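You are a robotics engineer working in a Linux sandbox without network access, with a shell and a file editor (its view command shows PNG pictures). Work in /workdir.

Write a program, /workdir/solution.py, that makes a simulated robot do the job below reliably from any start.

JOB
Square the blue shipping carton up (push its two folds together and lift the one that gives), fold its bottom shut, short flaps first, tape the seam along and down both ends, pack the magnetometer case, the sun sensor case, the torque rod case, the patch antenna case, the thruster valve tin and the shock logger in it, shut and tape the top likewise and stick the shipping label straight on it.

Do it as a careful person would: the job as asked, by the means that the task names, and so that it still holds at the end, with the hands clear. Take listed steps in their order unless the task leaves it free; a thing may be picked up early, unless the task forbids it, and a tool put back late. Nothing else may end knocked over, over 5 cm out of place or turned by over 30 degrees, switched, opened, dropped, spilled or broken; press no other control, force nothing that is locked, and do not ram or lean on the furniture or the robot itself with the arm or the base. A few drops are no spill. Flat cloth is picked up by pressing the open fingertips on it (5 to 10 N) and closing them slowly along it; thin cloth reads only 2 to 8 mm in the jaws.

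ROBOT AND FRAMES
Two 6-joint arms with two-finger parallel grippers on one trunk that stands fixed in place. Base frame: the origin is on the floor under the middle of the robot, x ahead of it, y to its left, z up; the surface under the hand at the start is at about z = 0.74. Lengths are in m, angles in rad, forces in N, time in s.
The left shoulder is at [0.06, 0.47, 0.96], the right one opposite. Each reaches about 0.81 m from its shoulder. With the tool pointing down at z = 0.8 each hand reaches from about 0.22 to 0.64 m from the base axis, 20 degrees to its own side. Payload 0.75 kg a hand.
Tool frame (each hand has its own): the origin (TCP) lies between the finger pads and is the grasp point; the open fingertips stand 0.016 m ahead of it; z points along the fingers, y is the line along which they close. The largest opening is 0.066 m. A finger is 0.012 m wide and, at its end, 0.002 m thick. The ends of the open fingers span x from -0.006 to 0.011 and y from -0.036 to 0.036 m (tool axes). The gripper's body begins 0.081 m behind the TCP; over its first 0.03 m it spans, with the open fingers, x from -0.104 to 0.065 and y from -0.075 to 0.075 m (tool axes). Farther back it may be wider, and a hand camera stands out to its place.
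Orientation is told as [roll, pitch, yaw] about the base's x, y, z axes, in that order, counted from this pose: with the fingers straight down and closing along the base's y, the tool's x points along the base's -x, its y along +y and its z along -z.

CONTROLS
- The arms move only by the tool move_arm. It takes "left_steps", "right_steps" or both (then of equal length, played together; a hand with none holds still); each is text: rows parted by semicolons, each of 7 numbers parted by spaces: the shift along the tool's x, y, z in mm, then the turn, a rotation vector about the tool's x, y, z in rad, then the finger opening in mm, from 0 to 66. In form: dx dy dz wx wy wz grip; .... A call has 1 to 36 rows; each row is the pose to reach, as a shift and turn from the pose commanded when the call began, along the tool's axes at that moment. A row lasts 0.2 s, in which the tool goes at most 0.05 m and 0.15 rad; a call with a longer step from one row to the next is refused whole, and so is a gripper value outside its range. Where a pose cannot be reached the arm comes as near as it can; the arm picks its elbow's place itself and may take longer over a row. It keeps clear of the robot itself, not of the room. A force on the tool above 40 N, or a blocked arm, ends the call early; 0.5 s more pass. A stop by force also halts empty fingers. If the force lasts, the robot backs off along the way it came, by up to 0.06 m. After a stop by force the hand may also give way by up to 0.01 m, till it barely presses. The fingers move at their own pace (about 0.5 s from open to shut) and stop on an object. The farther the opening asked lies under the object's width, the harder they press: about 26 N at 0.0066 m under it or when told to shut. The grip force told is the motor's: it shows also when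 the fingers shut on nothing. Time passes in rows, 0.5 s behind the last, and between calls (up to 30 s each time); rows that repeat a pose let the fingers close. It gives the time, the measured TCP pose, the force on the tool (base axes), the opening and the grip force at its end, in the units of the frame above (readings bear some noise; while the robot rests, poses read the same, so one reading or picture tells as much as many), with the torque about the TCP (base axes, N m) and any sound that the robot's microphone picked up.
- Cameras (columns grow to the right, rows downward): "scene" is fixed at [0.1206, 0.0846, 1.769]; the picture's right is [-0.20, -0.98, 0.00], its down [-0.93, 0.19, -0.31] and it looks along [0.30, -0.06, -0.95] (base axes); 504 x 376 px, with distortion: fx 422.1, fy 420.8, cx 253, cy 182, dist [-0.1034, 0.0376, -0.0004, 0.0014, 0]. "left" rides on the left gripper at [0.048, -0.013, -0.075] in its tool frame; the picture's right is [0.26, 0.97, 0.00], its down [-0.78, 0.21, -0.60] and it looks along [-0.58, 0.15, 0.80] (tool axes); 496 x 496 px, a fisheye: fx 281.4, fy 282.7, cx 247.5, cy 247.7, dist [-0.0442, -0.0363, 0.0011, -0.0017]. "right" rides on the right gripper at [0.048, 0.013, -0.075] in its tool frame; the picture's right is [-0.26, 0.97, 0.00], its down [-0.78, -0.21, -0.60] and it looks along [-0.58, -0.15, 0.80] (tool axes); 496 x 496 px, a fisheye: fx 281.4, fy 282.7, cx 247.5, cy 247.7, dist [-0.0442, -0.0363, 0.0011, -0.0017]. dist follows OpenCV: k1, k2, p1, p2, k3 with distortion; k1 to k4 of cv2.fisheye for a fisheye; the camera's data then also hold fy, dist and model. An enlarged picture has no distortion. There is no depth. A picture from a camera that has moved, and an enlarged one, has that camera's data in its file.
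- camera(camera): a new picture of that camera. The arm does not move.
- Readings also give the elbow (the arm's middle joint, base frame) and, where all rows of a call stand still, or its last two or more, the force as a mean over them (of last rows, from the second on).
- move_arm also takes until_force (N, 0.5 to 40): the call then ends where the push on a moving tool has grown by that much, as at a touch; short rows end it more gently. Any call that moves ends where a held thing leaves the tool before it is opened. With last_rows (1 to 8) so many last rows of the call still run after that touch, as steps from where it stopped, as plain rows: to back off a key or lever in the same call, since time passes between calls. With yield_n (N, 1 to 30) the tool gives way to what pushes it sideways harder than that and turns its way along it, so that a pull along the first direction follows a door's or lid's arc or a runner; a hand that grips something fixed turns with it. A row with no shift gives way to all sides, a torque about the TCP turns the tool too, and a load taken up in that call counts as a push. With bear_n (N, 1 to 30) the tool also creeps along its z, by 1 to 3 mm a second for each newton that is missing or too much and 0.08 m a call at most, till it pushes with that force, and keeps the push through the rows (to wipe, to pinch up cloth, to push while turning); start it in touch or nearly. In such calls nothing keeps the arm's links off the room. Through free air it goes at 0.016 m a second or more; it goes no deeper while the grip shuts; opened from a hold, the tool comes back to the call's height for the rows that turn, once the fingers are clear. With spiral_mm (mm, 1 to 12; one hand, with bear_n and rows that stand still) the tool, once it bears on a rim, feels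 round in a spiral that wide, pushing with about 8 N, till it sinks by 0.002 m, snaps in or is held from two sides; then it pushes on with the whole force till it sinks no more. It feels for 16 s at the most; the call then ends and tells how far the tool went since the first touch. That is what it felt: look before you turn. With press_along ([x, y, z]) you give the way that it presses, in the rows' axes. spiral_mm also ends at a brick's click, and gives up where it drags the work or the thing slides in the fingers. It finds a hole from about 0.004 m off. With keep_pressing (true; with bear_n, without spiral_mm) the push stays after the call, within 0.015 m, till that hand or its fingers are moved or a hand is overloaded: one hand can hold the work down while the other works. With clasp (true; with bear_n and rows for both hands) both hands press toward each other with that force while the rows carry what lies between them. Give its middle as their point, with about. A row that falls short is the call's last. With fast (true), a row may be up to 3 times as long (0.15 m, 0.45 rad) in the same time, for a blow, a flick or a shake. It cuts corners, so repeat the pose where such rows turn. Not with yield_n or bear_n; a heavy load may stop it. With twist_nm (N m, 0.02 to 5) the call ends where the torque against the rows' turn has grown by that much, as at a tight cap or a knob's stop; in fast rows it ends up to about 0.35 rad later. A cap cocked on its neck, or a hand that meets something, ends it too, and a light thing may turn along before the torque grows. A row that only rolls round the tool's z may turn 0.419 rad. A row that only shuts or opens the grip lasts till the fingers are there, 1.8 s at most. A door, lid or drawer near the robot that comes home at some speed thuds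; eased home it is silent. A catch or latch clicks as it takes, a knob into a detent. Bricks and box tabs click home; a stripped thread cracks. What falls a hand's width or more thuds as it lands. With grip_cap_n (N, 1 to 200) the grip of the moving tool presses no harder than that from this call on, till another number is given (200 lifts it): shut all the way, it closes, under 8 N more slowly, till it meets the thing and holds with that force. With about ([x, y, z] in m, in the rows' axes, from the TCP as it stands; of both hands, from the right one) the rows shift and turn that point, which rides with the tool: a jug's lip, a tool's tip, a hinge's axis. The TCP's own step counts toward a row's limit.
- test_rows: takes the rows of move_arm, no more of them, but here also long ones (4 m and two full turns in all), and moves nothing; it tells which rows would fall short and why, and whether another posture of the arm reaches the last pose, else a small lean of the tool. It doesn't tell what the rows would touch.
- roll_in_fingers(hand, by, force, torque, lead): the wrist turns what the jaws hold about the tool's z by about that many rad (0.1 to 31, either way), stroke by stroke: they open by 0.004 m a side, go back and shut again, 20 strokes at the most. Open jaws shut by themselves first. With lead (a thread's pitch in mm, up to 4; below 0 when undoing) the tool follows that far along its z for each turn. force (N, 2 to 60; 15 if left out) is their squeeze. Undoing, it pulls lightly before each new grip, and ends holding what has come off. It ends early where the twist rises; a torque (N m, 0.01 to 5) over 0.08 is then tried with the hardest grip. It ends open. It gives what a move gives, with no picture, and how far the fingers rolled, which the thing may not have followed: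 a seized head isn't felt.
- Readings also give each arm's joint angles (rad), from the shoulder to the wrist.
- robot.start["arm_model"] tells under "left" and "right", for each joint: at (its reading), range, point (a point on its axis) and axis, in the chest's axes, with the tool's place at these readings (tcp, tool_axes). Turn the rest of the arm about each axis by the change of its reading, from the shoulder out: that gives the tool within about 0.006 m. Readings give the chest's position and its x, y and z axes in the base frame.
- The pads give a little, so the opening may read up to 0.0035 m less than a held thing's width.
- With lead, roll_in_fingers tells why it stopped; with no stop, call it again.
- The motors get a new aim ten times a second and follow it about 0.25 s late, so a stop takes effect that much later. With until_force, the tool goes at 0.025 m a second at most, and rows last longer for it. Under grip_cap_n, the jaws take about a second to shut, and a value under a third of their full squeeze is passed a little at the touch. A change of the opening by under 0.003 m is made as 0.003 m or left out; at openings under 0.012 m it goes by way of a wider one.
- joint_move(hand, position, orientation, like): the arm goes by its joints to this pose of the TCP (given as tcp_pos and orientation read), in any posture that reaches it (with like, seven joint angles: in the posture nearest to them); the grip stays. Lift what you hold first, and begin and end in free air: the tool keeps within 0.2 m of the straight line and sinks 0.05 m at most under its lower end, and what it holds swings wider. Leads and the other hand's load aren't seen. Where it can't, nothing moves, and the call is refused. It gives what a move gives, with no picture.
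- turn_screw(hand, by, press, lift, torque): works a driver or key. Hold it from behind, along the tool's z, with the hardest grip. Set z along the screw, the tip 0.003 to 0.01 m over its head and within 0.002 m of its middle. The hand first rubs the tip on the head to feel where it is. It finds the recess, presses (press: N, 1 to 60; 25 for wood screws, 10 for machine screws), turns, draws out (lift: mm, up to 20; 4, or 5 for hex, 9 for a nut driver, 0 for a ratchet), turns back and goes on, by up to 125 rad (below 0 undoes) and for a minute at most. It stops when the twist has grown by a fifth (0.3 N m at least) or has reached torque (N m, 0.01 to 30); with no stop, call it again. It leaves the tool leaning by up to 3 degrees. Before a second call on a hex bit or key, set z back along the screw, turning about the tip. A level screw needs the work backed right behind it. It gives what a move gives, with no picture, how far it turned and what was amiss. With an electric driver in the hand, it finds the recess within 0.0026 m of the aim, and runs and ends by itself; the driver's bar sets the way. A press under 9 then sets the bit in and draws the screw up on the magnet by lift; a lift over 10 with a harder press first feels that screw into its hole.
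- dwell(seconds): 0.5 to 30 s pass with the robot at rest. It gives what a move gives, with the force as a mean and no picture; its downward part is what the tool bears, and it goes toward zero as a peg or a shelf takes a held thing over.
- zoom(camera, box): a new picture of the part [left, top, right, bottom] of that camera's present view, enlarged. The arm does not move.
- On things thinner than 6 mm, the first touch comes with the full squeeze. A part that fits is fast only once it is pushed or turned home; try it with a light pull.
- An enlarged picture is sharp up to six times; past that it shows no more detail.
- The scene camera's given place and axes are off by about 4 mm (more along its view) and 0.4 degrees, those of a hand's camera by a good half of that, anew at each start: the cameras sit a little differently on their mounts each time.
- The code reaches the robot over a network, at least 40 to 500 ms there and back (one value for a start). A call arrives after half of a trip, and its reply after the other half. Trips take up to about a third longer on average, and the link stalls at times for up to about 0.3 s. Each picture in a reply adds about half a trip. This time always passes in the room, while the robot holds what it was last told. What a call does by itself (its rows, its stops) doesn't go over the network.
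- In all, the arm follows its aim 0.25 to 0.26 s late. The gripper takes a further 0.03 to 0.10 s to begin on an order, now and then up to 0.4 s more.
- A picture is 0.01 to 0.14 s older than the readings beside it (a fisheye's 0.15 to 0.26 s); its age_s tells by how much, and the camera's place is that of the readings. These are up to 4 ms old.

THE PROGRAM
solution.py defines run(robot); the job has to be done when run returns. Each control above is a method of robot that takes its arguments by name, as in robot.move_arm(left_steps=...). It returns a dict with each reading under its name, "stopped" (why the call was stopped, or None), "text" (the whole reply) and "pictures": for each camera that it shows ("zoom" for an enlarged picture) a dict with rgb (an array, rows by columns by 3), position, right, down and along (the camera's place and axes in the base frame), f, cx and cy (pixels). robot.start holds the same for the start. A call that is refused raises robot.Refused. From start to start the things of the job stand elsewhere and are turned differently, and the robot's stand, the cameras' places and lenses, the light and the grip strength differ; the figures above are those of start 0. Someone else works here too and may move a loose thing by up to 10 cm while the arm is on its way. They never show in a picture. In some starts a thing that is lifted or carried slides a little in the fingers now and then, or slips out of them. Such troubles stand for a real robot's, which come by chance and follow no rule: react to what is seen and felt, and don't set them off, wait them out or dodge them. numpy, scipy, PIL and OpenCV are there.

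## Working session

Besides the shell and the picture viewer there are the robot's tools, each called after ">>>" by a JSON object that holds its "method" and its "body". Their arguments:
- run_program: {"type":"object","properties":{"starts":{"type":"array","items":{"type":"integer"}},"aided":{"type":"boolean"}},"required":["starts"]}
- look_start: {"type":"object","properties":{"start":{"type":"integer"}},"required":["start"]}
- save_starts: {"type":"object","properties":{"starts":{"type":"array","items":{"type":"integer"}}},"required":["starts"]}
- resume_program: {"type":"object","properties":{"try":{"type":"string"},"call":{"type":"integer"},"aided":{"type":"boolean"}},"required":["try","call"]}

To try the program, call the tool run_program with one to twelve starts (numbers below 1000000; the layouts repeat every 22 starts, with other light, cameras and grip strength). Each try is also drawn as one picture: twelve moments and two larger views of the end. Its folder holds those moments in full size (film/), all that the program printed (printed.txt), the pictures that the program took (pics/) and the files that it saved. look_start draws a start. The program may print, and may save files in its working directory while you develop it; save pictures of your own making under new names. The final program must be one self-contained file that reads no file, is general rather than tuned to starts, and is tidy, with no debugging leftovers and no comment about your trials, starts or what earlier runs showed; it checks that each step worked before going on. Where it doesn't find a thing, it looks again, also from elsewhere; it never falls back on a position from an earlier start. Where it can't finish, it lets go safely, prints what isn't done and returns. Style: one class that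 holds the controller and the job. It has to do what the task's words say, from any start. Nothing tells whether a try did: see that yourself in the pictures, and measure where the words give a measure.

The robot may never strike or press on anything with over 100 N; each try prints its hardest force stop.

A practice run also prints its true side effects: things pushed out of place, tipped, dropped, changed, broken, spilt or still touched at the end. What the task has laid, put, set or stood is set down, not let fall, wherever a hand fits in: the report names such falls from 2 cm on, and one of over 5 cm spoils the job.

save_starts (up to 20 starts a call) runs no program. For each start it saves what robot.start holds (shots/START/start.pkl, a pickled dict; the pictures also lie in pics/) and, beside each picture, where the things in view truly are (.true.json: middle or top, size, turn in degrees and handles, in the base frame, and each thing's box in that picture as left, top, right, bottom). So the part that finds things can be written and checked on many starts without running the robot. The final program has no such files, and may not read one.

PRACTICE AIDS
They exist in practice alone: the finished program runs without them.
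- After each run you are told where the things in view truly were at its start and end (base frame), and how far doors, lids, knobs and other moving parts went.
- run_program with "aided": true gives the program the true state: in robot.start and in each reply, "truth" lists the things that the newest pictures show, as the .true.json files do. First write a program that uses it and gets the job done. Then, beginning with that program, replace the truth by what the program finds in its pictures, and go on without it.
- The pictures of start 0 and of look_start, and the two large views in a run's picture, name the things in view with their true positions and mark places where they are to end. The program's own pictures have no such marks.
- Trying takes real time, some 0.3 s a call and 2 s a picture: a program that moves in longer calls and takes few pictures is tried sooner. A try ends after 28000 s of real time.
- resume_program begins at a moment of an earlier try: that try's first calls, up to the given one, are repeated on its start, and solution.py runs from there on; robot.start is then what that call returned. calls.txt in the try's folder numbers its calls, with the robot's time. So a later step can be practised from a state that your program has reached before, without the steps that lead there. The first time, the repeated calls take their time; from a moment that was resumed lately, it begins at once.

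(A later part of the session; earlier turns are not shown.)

View /tmp/a.png

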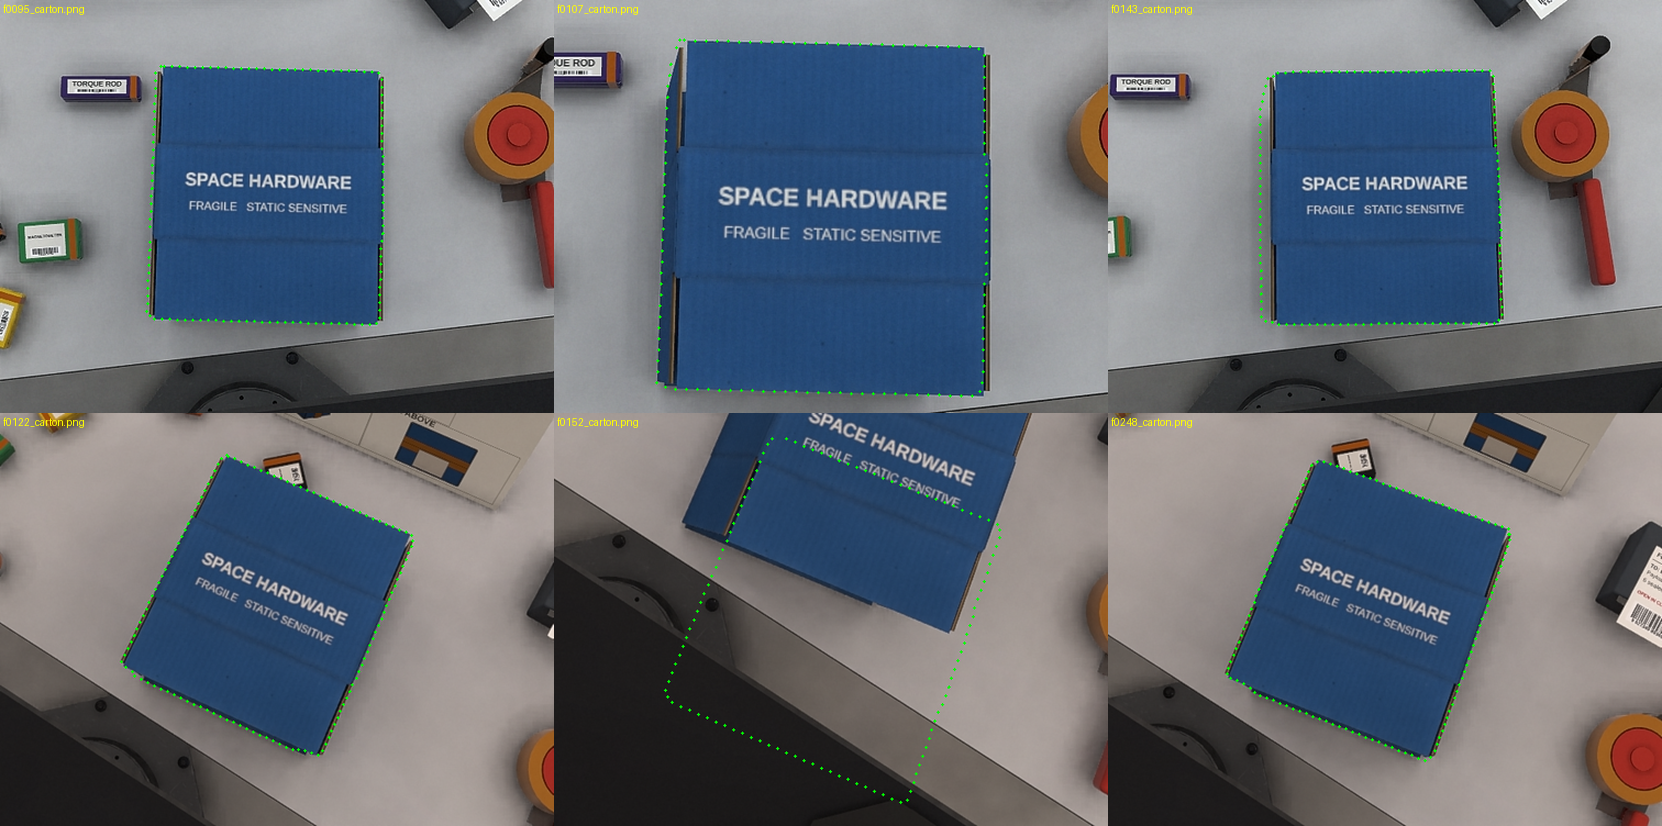

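```bash
cd /workdir/runs; f(){ sed -n "/== $2 /,/== $3 /p" $1/log.txt | cut -c1-190 | sed 's/ mv | / /; s/| r \[ 0.1[45].*//; s/ t=[0-9]*//'; }; echo 102; f 113_start102 11 12 | head -16; echo 105;  f 113_start105 11 12 | head -13; echo 107;  f 113_start107 11 12 | head -13;  echo 118;  f 113_start118 11 12 | head -13; echo 104; f 113_start104 12 14
```

```text
102
== 11 pack the patch antenna case
  [381] fit patch scene 0.72 [0.612 0.173 0.751] 3.2  
  easiest take the patch antenna case ['T', 0.052, -12] {'l': (0.7, [-0.5, 0.8, 1.1, -0.1, 1.0, -0.5])}
  [384] fit patch left 0.70 [0.612 0.176 0.751] 2.4  [ 0.1  0.3 -0.4  1.1  1.4 -0.1]
[385] l [0.612 0.177 0.768] e[ 3 -1  3] F[-7  4  1] g66.1 
[386] l [0.614 0.175 0.757] e[ 3 -1  3] F[-8  4  2] g66.1 
Mishap: the patch antenna case isn't between the fingers.
[389] l [0.618 0.178 0.835] e[2 1 0] F[-1  0 -3] g15.1 
  [391] fit patch scene 0.26 [0.616 0.185 0.751] 2.9  
  [393] fit patch scene 1.00 [0.619 0.141 0.751] 92.5  
  easiest take the patch antenna case ['T', 0.055, -24] {'l': (0.81, [-0.6, 0.7, 1.3, 0.1, 0.7, -0.7])}
  [396] fit patch left 0.98 [0.617 0.145 0.751] 92.9  [ 0.   0.3 -0.4  1.   1.4 -0. ]
[397] l [0.615 0.147 0.767] e[3 0 2] F[-6  4  2] g66.1 
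[398] l [0.618 0.146 0.756] e[1 1 1] F[-6  4  2] g66.1 
[400] l [0.605 0.151 0.809] e[ 0  1 -3] F[ 7 -4 -3] g54.9/33 
  [401] fit carton scene 0.95 [0.349 0.037 0.792] 89.6 [88.  0.  2.  0.  3.] 
105
== 11 pack the patch antenna case
  [380] fit patch scene 0.00 [0.373 0.237 0.751] 33.1  
  easiest take the patch antenna case ['T', 0.052, 0] {'l': (0.98, [-0.6, 0.2, 2.1, -0.1, 0.7, -1.0])}
  [383] fit patch left 0.91 [0.364 0.238 0.752] 33.0  [ 1.1  0.4  0.4 -2.2  1.1  1. ]
[384] l [0.365 0.239 0.765] e[ 2 -1  1] F[-3  3  2] g66.0 
[385] l [0.367 0.238 0.753] e[2 0 1] F[-3  3  3] g66.0 
Mishap: the patch antenna case isn't between the fingers.
[388] l [0.372 0.235 0.83 ] e[2 0 0] F[ 0 -1 -4] g15.1 
  [390] fit patch scene 0.00 [0.364 0.238 0.751] 33.0  
  easiest take the patch antenna case ['T', 0.052, 0] {'l': (0.99, [-0.6, 0.1, 2.2, -0.1, 0.6, -1.1])}
  [393] fit patch left 0.29 [0.367 0.24  0.751] 31.8  [ 1.   0.   0.2 -2.4  1.2  1. ]
  [394] fit patch scene 0.00 [0.364 0.238 0.751] 33.0  
  [396] fit patch scene 0.00 [0.364 0.238 0.751] 33.0  
107
== 11 pack the patch antenna case
  [349] fit patch scene 0.30 [0.433 0.402 0.751] 83.1  
  [353] fit patch scene 0.99 [0.435 0.4   0.751] 170.8  
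  easiest take the patch antenna case ['T', 0.055, 0] {'l': (0.98, [-0.2, 0.3, 1.9, 0.0, 0.9, -1.6])}
  [356] fit patch left 1.00 [0.434 0.402 0.751] 170.4  [ 1.1 -0.2  0.7 -2.7 -0.3  4. ]
[357] l [0.432 0.403 0.758] e[-2  1  0] F[0 0 2] g66.1 
[358] l [0.432 0.404 0.745] e[-1  2 -1] F[1 0 2] g66.1 
Mishap: the patch antenna case isn't between the fingers.
[361] l [0.433 0.405 0.817] e[0 2 0] F[ 0  0 -3] g15.1 
  [363] fit patch scene 0.00 [0.434 0.402 0.751] 170.4  
  [365] fit patch scene 0.87 [0.477 0.347 0.751] 169.8  
  easiest take the patch antenna case ['T', 0.055, 0] {'l': (0.98, [-0.3, 0.4, 1.7, 0.0, 1.0, -1.7])}
  [368] fit patch left 0.95 [0.476 0.349 0.751] 169.2  [ 1.1 -0.2  0.6 -2.7 -0.3  3.9]
118
== 11 pack the patch antenna case
  [374] fit patch scene 1.02 [0.476 0.293 0.751] 126.4  
  easiest take the patch antenna case ['T', 0.055, 0] {'l': (0.99, [-0.4, 0.5, 1.6, 0.0, 1.0, -1.0])}
  [377] fit patch left 0.96 [0.474 0.295 0.751] 126.9  [-0.4  0.1  0.3  1.5  1.   0.5]
[378] l [0.475 0.296 0.757] e[ 1  1 -1] F[1 0 2] g66.0 
[379] l [0.475 0.296 0.746] e[0 1 0] F[1 0 2] g66.0 
Mishap: the patch antenna case isn't between the fingers.
[382] l [0.475 0.298 0.815] e[ 0  1 -1] F[ 0  0 -3] g15.0 
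  [384] fit patch scene 0.17 [0.473 0.285 0.751] 127.8  
  [386] fit patch scene 0.83 [0.431 0.25  0.751] 127.4  
  easiest take the patch antenna case ['T', 0.055, 0] {'l': (0.99, [-0.5, 0.4, 1.7, 0.0, 1.0, -1.2])}
  [389] fit patch left 0.83 [0.43  0.252 0.751] 127.2  [-0.4  0.1  0.2  1.4  1.   0.4]
[390] l [0.429 0.254 0.757] e[-1  1 -1] F[0 0 2] g66.0 
104
== 12 pack the thruster valve tin
  [531] fit thruster scene 0.00 [0.299 0.206 0.756] 0.0  
  easiest take the thruster valve tin ['T', 0.048, -24] {'l': (0.71, [-0.6, -0.0, 2.5, -0.8, 0.4, 0.8])}
  [535] fit thruster left 1.00 [0.3   0.206 0.756] 0.0  [-0.7 -0.1  0.3  1.9 -1.2 -3.3]
[536] l [0.299 0.211 0.765] e[1 0 0] F[-2  3  2] g66.0 
[537] l [0.301 0.206 0.755] e[1 0 0] F[-2  3  3] g66.0 
Mishap: the thruster valve tin isn't between the fingers.
[540] l [0.301 0.211 0.826] e[1 1 0] F[ 0  0 -3] g15.0 
  [542] fit thruster scene 0.00 [0.3   0.206 0.756] 0.0  
  easiest take the thruster valve tin ['T', 0.048, -24] {'l': (0.74, [-0.6, -0.0, 2.5, -0.8, 0.4, 0.8])}
  [545] fit thruster left 0.19 [0.303 0.211 0.756] 0.0  [-0.8  0.   0.4  1.9 -1.1 -3.3]
  [546] fit thruster scene 0.00 [0.3   0.206 0.756] 0.0  
  [548] fit thruster scene 0.00 [0.3   0.206 0.756] 0.0  
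  [550] fit thruster scene 0.00 [0.399 0.11  0.756] 0.0  
  [552] fit thruster scene 0.00 [0.399 0.11  0.756] 0.0  
  [557] fit thruster left 1.00 [0.366 0.203 0.756] 0.0  [-0.7 -0.   0.3  2.1 -1.4 -3.3]
  easiest take the thruster valve tin ['T', 0.048, -24] {'l': (0.63, [-0.5, 0.1, 2.3, -0.7, 0.5, 0.9])}
  [560] fit thruster left 1.00 [0.365 0.204 0.756] 0.0  [-0.7 -0.   0.2  1.9 -1.3 -3.3]
[561] l [0.364 0.208 0.766] e[ 1 -1  0] F[-3  2  2] g66.0 
[562] l [0.365 0.204 0.755] e[1 0 0] F[-2  2  2] g66.0 
[564] l [0.358 0.218 0.808] e[-2  1 -3] F[ 4 -3 -5] g46.9/31 
  [565] fit carton scene 0.73 [0.358 0.039 0.792] 89.9 [90.  3.  2.  0.  0.] 
  easiest pack the thruster valve tin [1, -12, 15] {'l': (0.84, [-0.9, 0.6, 0.9, -0.3, 1.8, -2.4])}
[567] l [0.325 0.059 0.815] e[0 0 3] F[ 6 -6 -1] g46.2/29 
[568] l [0.322 0.062 0.796] e[-3  3 -2] F[-2  4  0] g46.2/28 
[569] l [0.323 0.06  0.783] e[-2  1 -1] F[-1  2  1] g46.2/29 
[570] l [0.323 0.06  0.772] e[-2  1  0] F[0 2 1] g46.2/29 
[572] l [0.325 0.058 0.812] e[ 0 -1  0] F[ 0  0 -3] g59.2 
  LIKE 574 carton left 0.76
[575] l [0.32  0.054 0.982] e[0 1 0] F[ 0 -1 -2] g59.2 
Mishap: the thruster valve tin isn't where it was set down.
[576] l [0.323 0.056 1.055] e[0 1 1] F[-7  8 -4] g59.2 
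  [579] fit thruster scene 0.00 [0.318 0.051 0.756] 0.0  
  [581] fit thruster scene 0.00 [0.318 0.051 0.756] 0.0  
  [586] fit thruster left 0.53 [0.319 0.048 0.756] 0.0  [-0.7  0.   0.3  2.  -1.3 -3.3]
  [591] fit thruster left 0.99 [0.318 0.049 0.756] 0.0  [-0.7  0.1  0.3  2.  -1.3 -3.3]
 truth None 
checkpoint s12 call 591
== 13 pack the shock logger
  [592] fit shock scene 1.00 [0.641 0.109 0.75 ] 109.2  
  easiest take the shock logger ['T', 0.036, -45] {'l': (0.56, [-0.4, 0.8, 1.4, -1.1, 0.5, 1.8])}
  [595] fit shock left 0.98 [0.641 0.113 0.75 ] 109.1  [-0.8  0.1  0.3  2.1 -1.2 -3.3]
[596] l [0.637 0.12  0.768] e[1 0 3] F[-7  2  3] g54.2 
[597] l [0.642 0.113 0.76 ] e[1 0 3] F[-7  3  2] g54.2 
Mishap: the shock logger isn't between the fingers.
[600] l [0.636 0.118 0.829] e[-1  0 -2] F[ 8 -4 -3] g15.0 
  [602] fit shock scene 0.27 [0.643 0.107 0.75 ] 108.8  
  [604] fit shock scene 0.99 [0.671 0.117 0.75 ] 108.2  
  [605] fit carton scene 0.78 [0.359 0.039 0.792] 90.1 [90.  3.  3.  0.  0.] 
  easiest take the shock logger ['T', 0.036, -45] {'l': (0.18, [-0.3, 0.9, 1.2, 2.2, -0.6, -1.4])}
[607] l [0.672 0.107 0.772] e[ 0 -1  4] F[-10   5   2] g15.0 
[609] l [0.658 0.199 0.809] e[ 2  2 -1] F[ 2 -1 -4] g15.0 
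  [611] fit shock scene 1.00 [0.651 0.208 0.75 ] 108.0  
  easiest take the shock logger ['T', 0.036, 24] {'l': (0.73, [-0.3, 0.7, 1.2, -0.3, 0.8, -2.0])}
  [614] fit shock left 1.00 [0.65 0.21 0.75] 107.8  [-0.8  0.2  0.3  2.  -1.3 -3.3]
[615] l [0.648 0.215 0.768] e[1 1 3] F[-6  3  2] g54.1 
[616] l [0.653 0.211 0.758] e[3 1 3] F[-9  4  2] g54.1 
Mishap: the shock logger isn't between the fingers.
[619] l [0.651 0.214 0.829] e[1 1 0] F[ 1 -1 -4] g15.0 
  [621] fit shock scene 0.24 [0.642 0.204 0.75 ] 105.9  
  [623] fit shock scene 1.00 [0.671 0.212 0.75 ] 103.4  
  easiest take the shock logger ['T', 0.036, -45] {'l': (0.47, [-0.1, 0.8, 1.3, -1.0, 0.8, 1.9])}
  [626] fit shock left 0.97 [0.671 0.215 0.75 ] 103.2  [-0.8  0.1  0.3  2.1 -1.2 -3.4]
[627] l [0.668 0.222 0.768] e[ 1 -1  2] F[-8  2  3] g54.1 
[628] l [0.671 0.216 0.76 ] e[1 1 3] F[-8  1  3] g54.1 
Mishap: the shock logger isn't between the fingers.
[631] l [0.668 0.222 0.829] e[-2  0 -2] F[10 -2 -3] g15.0 
  [633] fit shock scene 0.23 [0.674 0.21  0.75 ] 103.8  
  [635] fit shock scene 1.00 [0.703 0.217 0.75 ] 103.4  
  [636] fit carton scene 0.78 [0.359 0.039 0.792] 90.2 [89.  4.  2.  0.  0.] 
[638] l [0.711 0.221 0.77 ] e[0 0 2] F[-8  3  3] g15.0 
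[639] l [0.632 0.176 0.812] e[ 1 -2  2] F[ 2 -2 -4] g15.0 
  [641] fit shock scene 1.00 [0.62  0.176 0.75 ] 103.6  
  easiest take the shock logger ['T', 0.036, 12] {'l': (0.64, [-0.5, 0.8, 1.1, -0.0, 1.0, -2.2])}
  [644] fit shock left 1.00 [0.619 0.178 0.75 ] 103.3  [-0.8  0.2  0.3  2.  -1.3 -3.4]
[645] l [0.617 0.179 0.768] e[ 1 -1  4] F[-8  4  1] g54.1 
[646] l [0.62  0.177 0.756] e[ 1 -1  3] F[-8  5  2] g54.1 
Mishap: the shock logger isn't between the fingers.
 truth None 
checkpoint s13 call 647
NOT DONE pack the shock logger
[649] l [0.619 0.178 0.828] e[ 0  0 -1] F[ 0  1 -4] g15.0 
 truth None 
[650] end | l [0.15  0.61  1.042] e[ 0 -1 -1] F[3 3 2] g15.0 
```

```bash
cd /workdir/src; ls -la; wc -l [0-8][0-9]_*.py; cat mk.sh; cat y.py; cat yr.py
```

```text
total 264
drwxr-xr-x 3 agent agent  4096 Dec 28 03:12 .
drwxr-xr-x 8 agent agent  4096 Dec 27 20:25 ..
-rw-r--r-- 1 agent agent  8433 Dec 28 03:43 00_head.py
-rw-r--r-- 1 agent agent  8817 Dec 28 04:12 05_shapes.py
-rw-r--r-- 1 agent agent 10975 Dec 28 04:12 10_sight.py
-rw-r--r-- 1 agent agent 15297 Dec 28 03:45 30_motion.py
-rw-r--r-- 1 agent agent 17487 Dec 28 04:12 40_seeing.py
-rw-r--r-- 1 agent agent  7675 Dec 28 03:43 50_square.py
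-rw-r--r-- 1 agent agent  9758 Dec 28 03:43 55_carry.py
-rw-r--r-- 1 agent agent  6073 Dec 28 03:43 60_flaps.py
-rw-r--r-- 1 agent agent 16249 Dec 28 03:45 65_tape.py
-rw-r--r-- 1 agent agent 12311 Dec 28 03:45 70_pack.py
-rw-r--r-- 1 agent agent  5057 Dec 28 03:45 75_label.py
-rw-r--r-- 1 agent agent  3659 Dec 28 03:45 80_job.py
-rw-r--r-- 1 agent agent  8556 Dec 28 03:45 dev.py
-rw-r--r-- 1 agent agent  1074 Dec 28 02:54 drop.py
-rw-r--r-- 1 agent agent  1176 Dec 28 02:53 dropdry.py
-rw-r--r-- 1 agent agent   314 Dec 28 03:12 dropdry2.py
-rwxr-xr-x 1 agent agent  2687 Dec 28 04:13 dry.py
-rw-r--r-- 1 agent agent  1108 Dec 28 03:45 dry_more.py
-rwxr-xr-x 1 agent agent   524 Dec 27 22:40 dryall.sh
-rwxr-xr-x 1 agent agent   356 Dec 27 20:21 lg.sh
-rwxr-xr-x 1 agent agent    84 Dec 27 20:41 mk.sh
drwxr-xr-x 2 agent agent  4096 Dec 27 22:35 old
-rw-r--r-- 1 agent agent   151 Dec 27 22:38 sub.py
-rw-r--r-- 1 agent agent   333 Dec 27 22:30 t1.py
-rw-r--r-- 1 agent agent   571 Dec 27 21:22 t2.py
-rw-r--r-- 1 agent agent   166 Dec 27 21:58 t3.py
-rw-r--r-- 1 agent agent   499 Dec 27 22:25 t4.py
-rw-r--r-- 1 agent agent  3836 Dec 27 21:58 tlib.py
-rw-r--r-- 1 agent agent   720 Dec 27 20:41 tr.py
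-rwxr-xr-x 1 agent agent   323 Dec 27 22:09 v.sh
-rw-r--r-- 1 agent agent   730 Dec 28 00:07 y.py
-rw-r--r-- 1 agent agent  1376 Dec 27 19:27 y0.py
-rw-r--r-- 1 agent agent   605 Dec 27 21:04 y1.py
-rw-r--r-- 1 agent agent  2119 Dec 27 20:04 y2.py
-rw-r--r-- 1 agent agent  1043 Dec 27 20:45 y3.py
-rw-r--r-- 1 agent agent  1404 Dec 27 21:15 ychain.py
-rw-r--r-- 1 agent agent   460 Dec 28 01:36 yr.py
-rw-r--r-- 1 agent agent   718 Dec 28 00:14 z.py
   226 00_head.py
   159 05_shapes.py
   200 10_sight.py
   292 30_motion.py
   300 40_seeing.py
   138 50_square.py
   178 55_carry.py
   116 60_flaps.py
   307 65_tape.py
   242 70_pack.py
   111 75_label.py
    76 80_job.py
  2345 total
#!/bin/bash
cd /workdir/src; cat [0-8][0-9]_*.py dev.py tr.py "$@" > ../solution.py
def run(robot, first=0, load=None, last=99):
    def go(s):
        for i, (words, *step) in list(enumerate(s.steps()))[first:last + 1]:
            print('==', i, words); ok = s.attempt(*step); s.told(); s.checkpoint('s%d' % i)
            if not ok:
                print('NOT DONE', words); builtins.print('NOT DONE', words)
                if step[0] != s.return_gun: break
            if i in (4, 6, 7, 15): T = s.where(CARTON); print('NOTE %.2f,%.2f,%d' % (*T[:2, 3], round(math.degrees(azimuth(T[:3, 0])))), '')
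            if i == 13: s.park(*HANDS)
            if i in (6, 13, 15, 17): s.shot('p%02d' % i, SCENE, s.where(CARTON)[:3, 3] + UP * 0.04, 0.17)
        s.attempt(s.clear_hands)
    stages(robot, go, load=load)

_run = run
def run(robot):
    for f in sorted(glob.glob('/workdir/runs/*/s[0-9]*.pkl'))[::-1]:
        d = pickle.load(open(f, 'rb'))
        if 'last' in d and np.allclose(d['last'][1:], np.r_[robot.start['left_tcp_pos'], robot.start['right_tcp_pos']], atol=0.002) and -1 < robot.start['time'] - d['last'][0] < 12:
            k = int(re.search(r's(\d+).pkl', f).group(1)); return _run(robot, k + 1, 's%d' % k, k + MORE)
    builtins.print('no checkpoint')
```

```bash
cd /workdir/src; cat 00_head.py 30_motion.py
```

```text
"""Square up, tape, pack and label a shipping carton with two arms.

Poses are 4 x 4 matrices in the base frame. A hand's pose is that of the point between its fingertips.

The things are found by laying the outlines of simple box models on the pictures. The same estimate holds the errors
of the joints' readings and of the cameras' mounts, so each look from a hand also corrects that arm. A motion is
rehearsed on a model of the arm, among the known things, before it is made. The arms are soft: they press by aiming
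beyond what they touch, and feel by how far they trail their aim.
"""
import itertools
import math
import re

import cv2
import numpy as np
from scipy.sparse.csgraph import dijkstra
from scipy.spatial.distance import cdist
from scipy.spatial.transform import Rotation

LEFT, RIGHT = HANDS = ("left", "right")
OTHER, SIDES = {LEFT: RIGHT, RIGHT: LEFT}, ((LEFT, 1), (RIGHT, -1))
UP = np.array([0.0, 0.0, 1.0])
TABLE = 0.74
rad = math.radians


class Failed(Exception):
    """A step of the job could not be done."""


# ---------------------------------------------------------------- geometry

def vec(*values):
    return np.array(values, float)


def unit(v):
    return np.asarray(v, float) / np.linalg.norm(v, axis=-1, keepdims=True)


def heading(angle):
    """The level direction at an angle from the x axis."""
    return vec(math.cos(angle), math.sin(angle), 0)


def azimuth(v):
    return math.atan2(v[1], v[0])


def wrap(angle, period=2 * math.pi):
    return (angle + period / 2) % period - period / 2


def rot(rotvec):
    return cv2.Rodrigues(np.asarray(rotvec, float))[0]


def rotvec(R):
    return Rotation.from_matrix(R).as_rotvec()


def pose(p=(0, 0, 0), R=None):
    T = np.eye(4)
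    T[:3, 3] = p
    if R is not None:
        T[:3, :3] = R
    return T


def facing(p, z, x=None, y=None):
    """The pose at p with this z axis and with its x or y axis as near as can be to the one given."""
    z = unit(z)
    x = unit(np.cross(y if x is None else np.cross(z, x), z))
    return pose(p, np.column_stack([x, np.cross(z, x), z]))


def upright(p, yaw):
    return pose(p, rot(UP * yaw))


def apply(T, points):
    return np.asarray(points, float) @ T[:3, :3].T + T[:3, 3]


def inverse(T):
    return pose(-T[:3, :3].T @ T[:3, 3], T[:3, :3].T)


def shifted(T, by):
    return pose(by) @ T


def backed(T, by):
    """The hand pose drawn back along its fingers."""
    return T @ pose((0, 0, -by))


def pitched(degrees):
    return pose(R=rot((0, rad(degrees), 0)))


def rolled(degrees):
    return pose(R=rot((rad(degrees), 0, 0)))


def turned(T, by, about):
    """A pose turned by a rotation vector about a point."""
    R = rot(by)
    return pose(about - R @ about, R) @ T


def blend(A, B, t):
    """The pose at a share of the way from one pose to another."""
    return pose(A[:3, 3] + (B[:3, 3] - A[:3, 3]) * t, A[:3, :3] @ rot(rotvec(A[:3, :3].T @ B[:3, :3]) * t))


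def pointing(p, toward, tilt, **axis):
    """A hand at p whose fingers point down, but tilted by so many degrees toward a level direction."""
    return facing(p, toward * math.sin(rad(tilt)) - UP * math.cos(rad(tilt)), **axis)


def apart(A, B):
    """Distance and angle between two poses."""
    return np.linalg.norm(B[:3, 3] - A[:3, 3]), np.linalg.norm(rotvec(A[:3, :3].T @ B[:3, :3]))


# ---------------------------------------------------------------- the arms
# Joints: azimuth, shoulder, elbow, forearm roll, wrist bend, tool roll; right-handed on both arms.

SHOULDER = {LEFT: vec(0.06, 0.47, 0.96), RIGHT: vec(0.06, -0.47, 0.96)}
JOINT_SIGN = {LEFT: vec(-1, 1, 1, -1, 1, -1), RIGHT: np.ones(6)}
JOINT_LOW = vec(-3.054, -1.815, 0.035, -3.054, -1.833, -3.054)
JOINT_HIGH = vec(3.054, 1.222, 3.107, 3.054, 2.199, 3.054)
PARK = {LEFT: vec(1, -0.75, 2.2, 0, 1.55, 0), RIGHT: vec(-1, -0.75, 2.2, 0, 1.55, 0)}
SWING = vec(0.5, 0.5, 0.4, 0.2, 0.2, 0.15)  # about how far each joint moves the hand, in m a rad
UPPER_ARM, FOREARM = vec(0.06, 0, 0.3), 0.3
HAND, TIP = 0.2157, 0.016  # from the wrist and from the TCP to the fingertips
FINGERS_DOWN = np.diag([-1.0, 1.0, -1.0])
OPEN = 0.066
COMPLIANCE = vec(0.0062, 0.005, 0.0045, 0.011, 0.008, 0.05)  # how far each joint gives, in rad a N m
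NO_LOAD = (0, (0, 0, 0))  # a mass, and its place in the hand


def chain(hand, q):
    """The fingertip pose, and a point on and the axis of each joint."""
    R, frames = np.eye(3), []
    for angle, axis in zip(q, np.eye(3)[[2, 1, 1, 2, 1, 2]]):
        R = R @ rot(axis * angle)
        frames.append((R, R @ axis))
    elbow = SHOULDER[hand] + frames[1][0] @ UPPER_ARM
    wrist = elbow + frames[2][0][:, 2] * FOREARM
    points = np.array([SHOULDER[hand], SHOULDER[hand], elbow, wrist, wrist, wrist])
    return pose(wrist + R[:, 2] * HAND, R), points, np.array([axis for _, axis in frames])


def forward(hand, q):
    return chain(hand, q)[0]


def joint_room(q):
    """How far the joints are from their nearest stop."""
    return min((q - JOINT_LOW).min(), (JOINT_HIGH - q).min())


def spare_reach(hand, T):
    """How much farther than to a pose the arm could stretch."""
    return np.linalg.norm(UPPER_ARM) + FOREARM - math.dist(backed(T, HAND)[:3, 3], SHOULDER[hand])


def postures(hand, T):
    """The two sets of joint angles that give a fingertip pose, or none if it is too far or too near."""
    w = backed(T, HAND)[:3, 3] - SHOULDER[hand]
    d, upper, crank = np.linalg.norm(w), np.linalg.norm(UPPER_ARM), math.atan2(UPPER_ARM[0], UPPER_ARM[2])
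    if not 0.1 < d < upper + FOREARM - 0.003:
        return []
    shoulder = math.atan2(math.hypot(w[0], w[1]), w[2]) - crank
    shoulder -= math.acos((upper ** 2 + d ** 2 - FOREARM ** 2) / (2 * upper * d))
    elbow = math.pi + crank - math.acos((upper ** 2 + FOREARM ** 2 - d ** 2) / (2 * upper * FOREARM))
    M = (rot(UP * azimuth(w)) @ rot((0, shoulder + elbow, 0))).T @ T[:3, :3]
    q = vec(azimuth(w), shoulder, elbow, math.atan2(M[1, 2], M[0, 2]), math.acos(np.clip(M[2, 2], -1, 1)),
            math.atan2(M[2, 1], -M[2, 0]))
    return sorted([q, wrap(q * vec(1, 1, 1, 1, -1, 1) + vec(0, 0, 0, math.pi, 0, math.pi))], key=lambda q: abs(q[3]))


def solve(hand, T, near=None):
    """Joint angles within their limits for a fingertip pose, nearest to the ones given, or None."""
    if near is None:
        return next((q for q in postures(hand, T) if joint_room(q) > 0.12), None)
    q = min((near + wrap(q - near) for q in postures(hand, T)), key=lambda q: np.abs(q - near).sum(), default=None)
    return q if q is not None and joint_room(q) > 0.03 else None


def rehearse(hand, poses, gap=None, start=None, least=0):
    """How easily an arm follows poses, from 0 (not at all) to 1, and the joint angles to begin with.

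    What counts is the least of its room in the joints, its spare reach, the bend of its wrist and its gap to things.
    """
    best, steps = (0, None), [(poses[0], True)]
    for A, B in zip(poses, poses[1:]):
        parts = 1 + int(np.dot(apart(A, B), (16, 4)))
        steps += [(blend(A, B, k / parts), False) for k in range(1, parts)] + [(B, True)]
    for q in postures(hand, poses[0]) if start is None else [start]:
        first, ease = q, 1 - 0.01 * np.abs(q[3::2]).sum()
        for T, key in steps:
            q = solve(hand, T, q)
            if q is None:
                break
            ease = min(ease, joint_room(q) / 0.3, spare_reach(hand, T) / 0.04, q[4] * np.sign(first[4]) / 0.25,
                       gap(q) / 0.02 if gap and key else 1)
            if ease <= max(best[0], least):
                break
        else:
            best = ease, first
    return best


def drag(hand, q, side, load):
    """How far each motor's aim has to lead its joint to bear the arm's weight and a load, and to beat friction."""
    T, points, axes = chain(hand, q)
    masses = (((points[1] + points[2]) / 2, 1.2, 2), ((points[2] + points[3]) / 2, 0.9, 3), (points[3], 0.5, 4),
              (apply(T, (-0.01, 0, 0.08 - HAND)), 0.9, 6))
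    weight = sum((np.cross(at - points, -9.81 * mass * UP) * axes).sum(1) * (np.arange(6) < borne_by)
                 for at, mass, borne_by in masses)
    carried = (np.cross(apply(T, load[1]) - points, -9.81 * load[0] * UP) * axes).sum(1)
    friction = vec(2.7, 10 + 0.85 * abs(weight[1]) + 2.5 * abs(carried[1]), 9.6, 3.2, 4.8, 3.6)
    return (friction * side - vec(0, 2.3, 1.4, 11, 6, 0) * weight) / 1000 - vec(0, 0.0049, 0.0105, 0, 0, 0) * carried

class Packer:
    """The controller and the job."""

    def __init__(self, robot):
        self.robot, self.reading, self.heard, self.stopped = robot, robot.start, [], None
        self.lenses = robot.start["pictures"]
        self.mounts = {hand: inverse(self.read_pose(hand)) @ camera_pose(self.lenses[hand]) for hand in HANDS}

        # The estimate, its covariance, and for each thing that lies about the pose from which its part is counted.
        self.state = np.zeros(sum(len(spread) for spread in SPREADS.values()))
        self.doubt = np.diag(np.concatenate(list(SPREADS.values())) ** 2)
        self.base = {}
        self.fixtures = {"platform": PLATFORM, "table": box((0.7, 0, TABLE - 0.1), (1.1, 2.4, 0.2))}
        self.edge, self.gun_place, self.lower_flaps, self.fallen = None, None, 0, set()

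        # For each hand: its last command, the joint angles meant by that, and the way each joint last turned.
        self.sent, self.joints, self.side = {}, {}, {}
        self.grip, self.load = dict.fromkeys(HANDS, OPEN), dict.fromkeys(HANDS, NO_LOAD)

        # For each hand what it holds, by name and as balls; for each such thing the hand's pose on it, and its place.
        self.holding, self.held = dict.fromkeys(HANDS), {hand: [] for hand in HANDS}
        self.holds, self.taken_from = {GUN: GUN_HOLD}, {}

        # What planning has chosen: how easy its last choice is, and how the hands are held at the folds and the label.
        self.ease, self.stance, self.skew, self.peeled = 0, {}, 0, None
        self.random = np.random.default_rng(0)
        for hand in HANDS:
            self.hold_still(hand)

    # ------------------------------------------------------------ moving

    def call(self, control, **arguments):
        """Use a control of the robot, and keep its readings and the sounds that it tells of."""
        reply = getattr(self.robot, control)(**arguments)
        if "left_tcp_pos" in reply:
            self.reading = reply
        self.heard += re.findall(r"\b(?:rip|snap|thud)\b", reply["text"])
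        return reply

    def read_pose(self, hand):
        R = Rotation.from_euler("xyz", self.reading[hand + "_orientation"]).as_matrix() @ FINGERS_DOWN
        return backed(pose(self.reading[hand + "_tcp_pos"], R), -TIP)

    def read_joints(self, hand):
        q = np.delete(self.reading[hand + "_joint angles"], 2) * JOINT_SIGN[hand]
        exact = solve(hand, self.read_pose(hand), q)
        return q if exact is None else exact

    def hold_still(self, hand):
        """Command the hand to stay where it is, so that the pose that further rows start from is known."""
        q = self.joints[hand] = self.read_joints(hand)
        self.side[hand] = np.zeros(6)
        self.sent[hand] = forward(hand, q + drag(hand, q, self.side[hand], self.load[hand]))
        T = backed(self.sent[hand], TIP)
        self.call("joint_move", hand=hand, position=T[:3, 3].tolist(),
                  orientation=Rotation.from_matrix(T[:3, :3] @ FINGERS_DOWN).as_euler("xyz").tolist(),
                  like=np.insert(q * JOINT_SIGN[hand], 2, 0).tolist())

    def offsets(self, hand):
        """By how much the joints' true angles differ from their readings."""
        return self.state[PART["zero", hand]] + self.state[PART["play", hand]]

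    def at(self, hand):
        """Where the hand truly is."""
        return forward(hand, self.read_joints(hand) + self.offsets(hand))

    def aim(self, hand):
        """Where the hand was last told to be."""
        return forward(hand, self.joints[hand] + self.offsets(hand))

    def lag(self, hand):
        """How far something holds the fingertips off their aim."""
        return self.at(hand)[:3, 3] - self.aim(hand)[:3, 3]

    def gap(self, hand):
        return self.reading[hand + "_finger_gap"]

    def send(self, rows, **options):
        """Play rows of (joint angles, opening) for one hand or both. Tells whether they ran to their end."""
        aims = {}
        for hand in rows:
            aims[hand] = [(self.sent[hand], self.grip[hand])]
            for q, opening in rows[hand]:
                self.side[hand] = np.clip(self.side[hand] + (q - self.joints[hand]) / 0.0015, -1, 1)
                self.joints[hand], self.grip[hand] = q, opening
                aims[hand].append((forward(hand, q + drag(hand, q, self.side[hand], self.load[hand])), opening))
        fine = {hand: [] for hand in rows}
        for i in range(len(aims[hand]) - 1):
            steps = [apart(backed(a[i][0], TIP), backed(a[i + 1][0], TIP)) for a in aims.values()]
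            parts = 1 + int((np.array(steps) / (0.048, 0.145)).max())
            for hand, a in aims.items():
                fine[hand] += [(blend(a[i][0], a[i + 1][0], (k + 1) / parts), a[i + 1][1]) for k in range(parts)]
        for first in range(0, len(fine[hand]), 36):
            text = {}
            for hand in rows:
                origin, lines = inverse(backed(self.sent[hand], TIP)), []
                for T, opening in fine[hand][first:first + 36]:
                    step = origin @ backed(T, TIP)
                    numbers = [*step[:3, 3] * 1000, *rotvec(step[:3, :3]), min(opening, OPEN) * 1000]
                    lines.append(" ".join(f"{n:.5f}" for n in numbers))
                    self.sent[hand] = T
                text[hand + "_steps"] = "; ".join(lines)
            reply = self.call("move_arm", **text, **options)
            self.stopped, short = reply["stopped"], "out of reach" in reply["text"]
            for hand in HANDS if self.stopped else rows if short else ():
                self.hold_still(hand)
            for hand, name in self.holding.items():
                if name and ("left the tool" in str(self.stopped) if name == LABEL else self.gap(hand) < 0.008):
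                    self.lose(hand)
            if self.stopped or short:
                return False
        return True

    def move(self, paths, speed=0.15, rest=0, **options):
        """Lead one hand or both through key poses, each a pose or a pair of pose and opening."""
        keys = {}
        for hand, path in paths.items():
            keys[hand] = [(self.aim(hand), self.grip[hand])]
            for key in path if isinstance(path, list) else [path]:
                keys[hand].append(key if isinstance(key, tuple) else (key, keys[hand][-1][1]))
        rows = {hand: [(self.joints[hand], None)] for hand in paths}
        for i in range(len(keys[hand]) - 1):
            steps = np.array([apart(k[i][0], k[i + 1][0]) for k in keys.values()])
            parts = 1 + int((steps / (0.2 * speed, min(0.125, 1.2 * speed))).max())
            for part in range(parts):
                goals = {hand: self.joints_for(hand, blend(k[i][0], k[i + 1][0], (part + 1) / parts), rows[hand][-1][0])
                         for hand, k in keys.items()}
                shoulder = max(abs(q[1] - rows[hand][-1][0][1]) for hand, q in goals.items())
                for hand, q in goals.items():
                    between = np.linspace(rows[hand][-1][0], q, 2 + int(shoulder / (0.4 * speed + 0.002)))
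                    rows[hand] += [(q, keys[hand][i + 1][1]) for q in between[1:]]
        return self.send({hand: r[1:] + r[-1:] * rest for hand, r in rows.items()}, **options)

    def joints_for(self, hand, T, near):
        """What the joints have to read for the hand to be at a pose, or as near as it gets to one just out of reach."""
        T = shifted(T, unit(SHOULDER[hand] - backed(T, HAND)[:3, 3]) * np.clip(0.004 - spare_reach(hand, T), 0, 0.008))
        q = solve(hand, T, near + self.offsets(hand))
        if q is None:
            raise Failed(f"the {hand} hand can't reach {np.round(T[:3, 3], 2)}")
        return q - self.offsets(hand)

    def pressing(self, hand, T, force):
        """The aim that makes the soft arm push with a force while its fingertips are at a pose."""
        q = solve(hand, T, self.posture(hand))
        if q is None:
            return T
        _, points, axes = chain(hand, q)
        return forward(hand, q + COMPLIANCE * (np.cross(T[:3, 3] - points, force) * axes).sum(1))

    def set_grip(self, openings, **options):
        return self.send({hand: [(self.joints[hand], g)] * 3 for hand, g in openings.items()}, **options)

    def hold(self, hand, name, hold):
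        """Note that a hand, at a pose in a thing's frame, has taken that thing up."""
        self.holding[hand], self.holds[name] = name, hold
        self.held[hand] = [balls_round(placed(inverse(hold), SHAPES[name]))]
        self.taken_from.setdefault(name, self.where(name))
        del self.base[name]

    def lose(self, hand):
        """Note that what a hand held has slipped out, and break the step off."""
        name = self.holding[hand]
        self.expect(name, resting_on(self.at(hand) @ inverse(self.holds[name]), self.taken_from[name]))
        self.fallen.add(name)
        self.let_go(hand, 0.04)
        raise Failed(f"the {name} slipped out of the {hand} hand")

    def let_go(self, hand, opening):
        self.taken_from.pop(self.holding[hand], None)
        self.holding[hand], self.held[hand], self.load[hand] = None, [], NO_LOAD
        self.set_grip({hand: opening}, grip_cap_n=200)

    # ------------------------------------------------------------ finding a way

    def surroundings(self, *but):
        """The boxes of all that is known to stand about, save the things named."""
        return np.vstack([boxes for name, boxes in self.fixtures.items() if name not in but]
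                         + [self.boxes(name) for name in self.base if name not in but])

    def posture(self, hand):
        """The true joint angles that the arm was last told to take."""
        return self.joints[hand] + self.offsets(hand)

    def room(self, hand, *but, opening=None, laden=True):
        """A function of the arm's joint angles: its gap to all but the things named. An arm named counts as parked."""
        boxes, other = self.surroundings(*but), OTHER[hand]
        posture = PARK[other] if other in but else self.posture(other)
        other = arm_balls(other, posture, self.grip[other], *self.held[other])

        def gap(q):
            balls = arm_balls(hand, q, self.grip[hand] if opening is None else opening, *self.held[hand] * laden)
            return min(clearance(balls, boxes), (cdist(balls[:, :3], other[:, :3]) - balls[:, 3:] - other[:, 3]).min())
        return gap

    def way(self, hand, goal, opening, margin):
        """The shortest clear way to some joint angles that is found among postures round its two ends."""
        start, gap = self.posture(hand), self.room(hand, opening=opening)
        ends = [(forward(hand, q), q, gap(q)) for q in (start, goal)]

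        def clear(q):
            T = forward(hand, q)
            needed = min(margin, *[own - 0.004 + 6 * margin * np.dot(apart(T, end), (1, 0.1)) for end, _, own in ends])
            return joint_room(q) > 0.03 and gap(q) > needed

        def stops():
            for end, q, _ in ends:
                for by in (0.06, 0.12, 0.2):
                    for T in (backed(end, by), shifted(end, UP * by), shifted(backed(end, by), UP * by)):
                        yield solve(hand, T, q)
            for _ in range(60):
                q = start + (goal - start) * self.random.random()
                q[:3] += (PARK[hand] - q)[:3] * self.random.random(3) ** 2
                yield q + self.random.normal(0, 0.2, 6)

        nodes, checked, more = [start, goal], {}, stops()
        while True:
            cost = cdist(np.multiply(nodes, SWING), np.multiply(nodes, SWING)) + 0.05
            for pair, good in checked.items():
                cost[pair] *= good
            before, route = dijkstra(cost, indices=0, return_predecessors=True)[1], [1]
            while route[0] > 0:
                route.insert(0, before[route[0]])
            if route[0] < 0:
                fresh = [q for q in more if q is not None and clear(q)]
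                if not fresh:
                    return None
                nodes += fresh
                continue
            for pair in zip(route, route[1:]):
                if pair not in checked:
                    checked[pair] = all(map(clear, np.linspace(*[nodes[i] for i in pair], 3 + int(cost[pair] / 0.02))))
                if not checked[pair]:
                    break
            else:
                return [nodes[i] for i in route]

    def travel(self, hand, goal, opening=None, near=None, speed=0.2):
        """Take the hand through free air to a pose or to joint angles."""
        q = goal if np.ndim(goal) == 1 else solve(hand, goal, near)
        opening = self.grip[hand] if opening is None else opening
        for _ in range(3):
            ways = (self.way(hand, q, opening, margin) for margin in (0.035, 0.025, 0.018, 0.012) if q is not None)
            way = next(filter(None, ways), None)
            if not way:
                raise Failed(f"there is no clear way for the {hand} hand")
            self.forget(("play", hand))
            rows = []
            for a, b in zip(way, way[1:]):
                poses = [forward(hand, between) for between in np.linspace(a, b, 9)]
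                parts = 1 + int(8 * (np.array(list(map(apart, poses, poses[1:]))) / (0.2 * speed, 0.65 * speed)).max())
                rows += [(between - self.offsets(hand), opening) for between in np.linspace(a, b, parts + 1)[1:]]
            if self.send({hand: rows}) and np.abs(self.read_joints(hand) - self.joints[hand]).max() < 1:
                return
            if self.stopped:
                break
            self.hold_still(hand)
        raise Failed(f"the {hand} hand was stopped on its way")

    def park(self, *hands):
        """Take arms to their sides, out of the way and out of the scene camera's view."""
        for hand in hands:
            if np.abs(self.joints[hand] - PARK[hand]).max() > 0.2:
                self.travel(hand, PARK[hand])

    def easiest(self, what, choices, paths, *but, least=0, most=0.9, **hand_as):
        """Of several choices the one whose paths, given for each hand, are easiest; the earlier of equal ones.

        Gives that choice and, for each hand, the joint angles to begin with; self.ease tells how easy it is.
        """
        gaps = {hand: self.room(hand, *HANDS, *but, **hand_as) for hand in HANDS}
        self.ease, best = least, None
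        for choice in choices:
            if self.ease >= most:
                break
            tried = {hand: rehearse(hand, poses, gaps[hand], least=self.ease) for hand, poses in paths(choice).items()}
            ease = min(most, *[ease for ease, _ in tried.values()])
            if ease > self.ease * (1.05 if best else 1):
                self.ease, best = ease, (choice, {hand: q for hand, (_, q) in tried.items()})
        if not best:
            raise Failed(f"there is no room to {what}")
        return best

    def ease_of(self, *searches, most=0.9):
        """How easy the hardest of several things is, each given as the choices and paths for easiest()."""
        try:
            for choices, paths, opening in searches:
                self.easiest("", choices, paths, CARTON, opening=opening, most=most)
                most = self.ease
        except Failed:
            return 0
        return most
```

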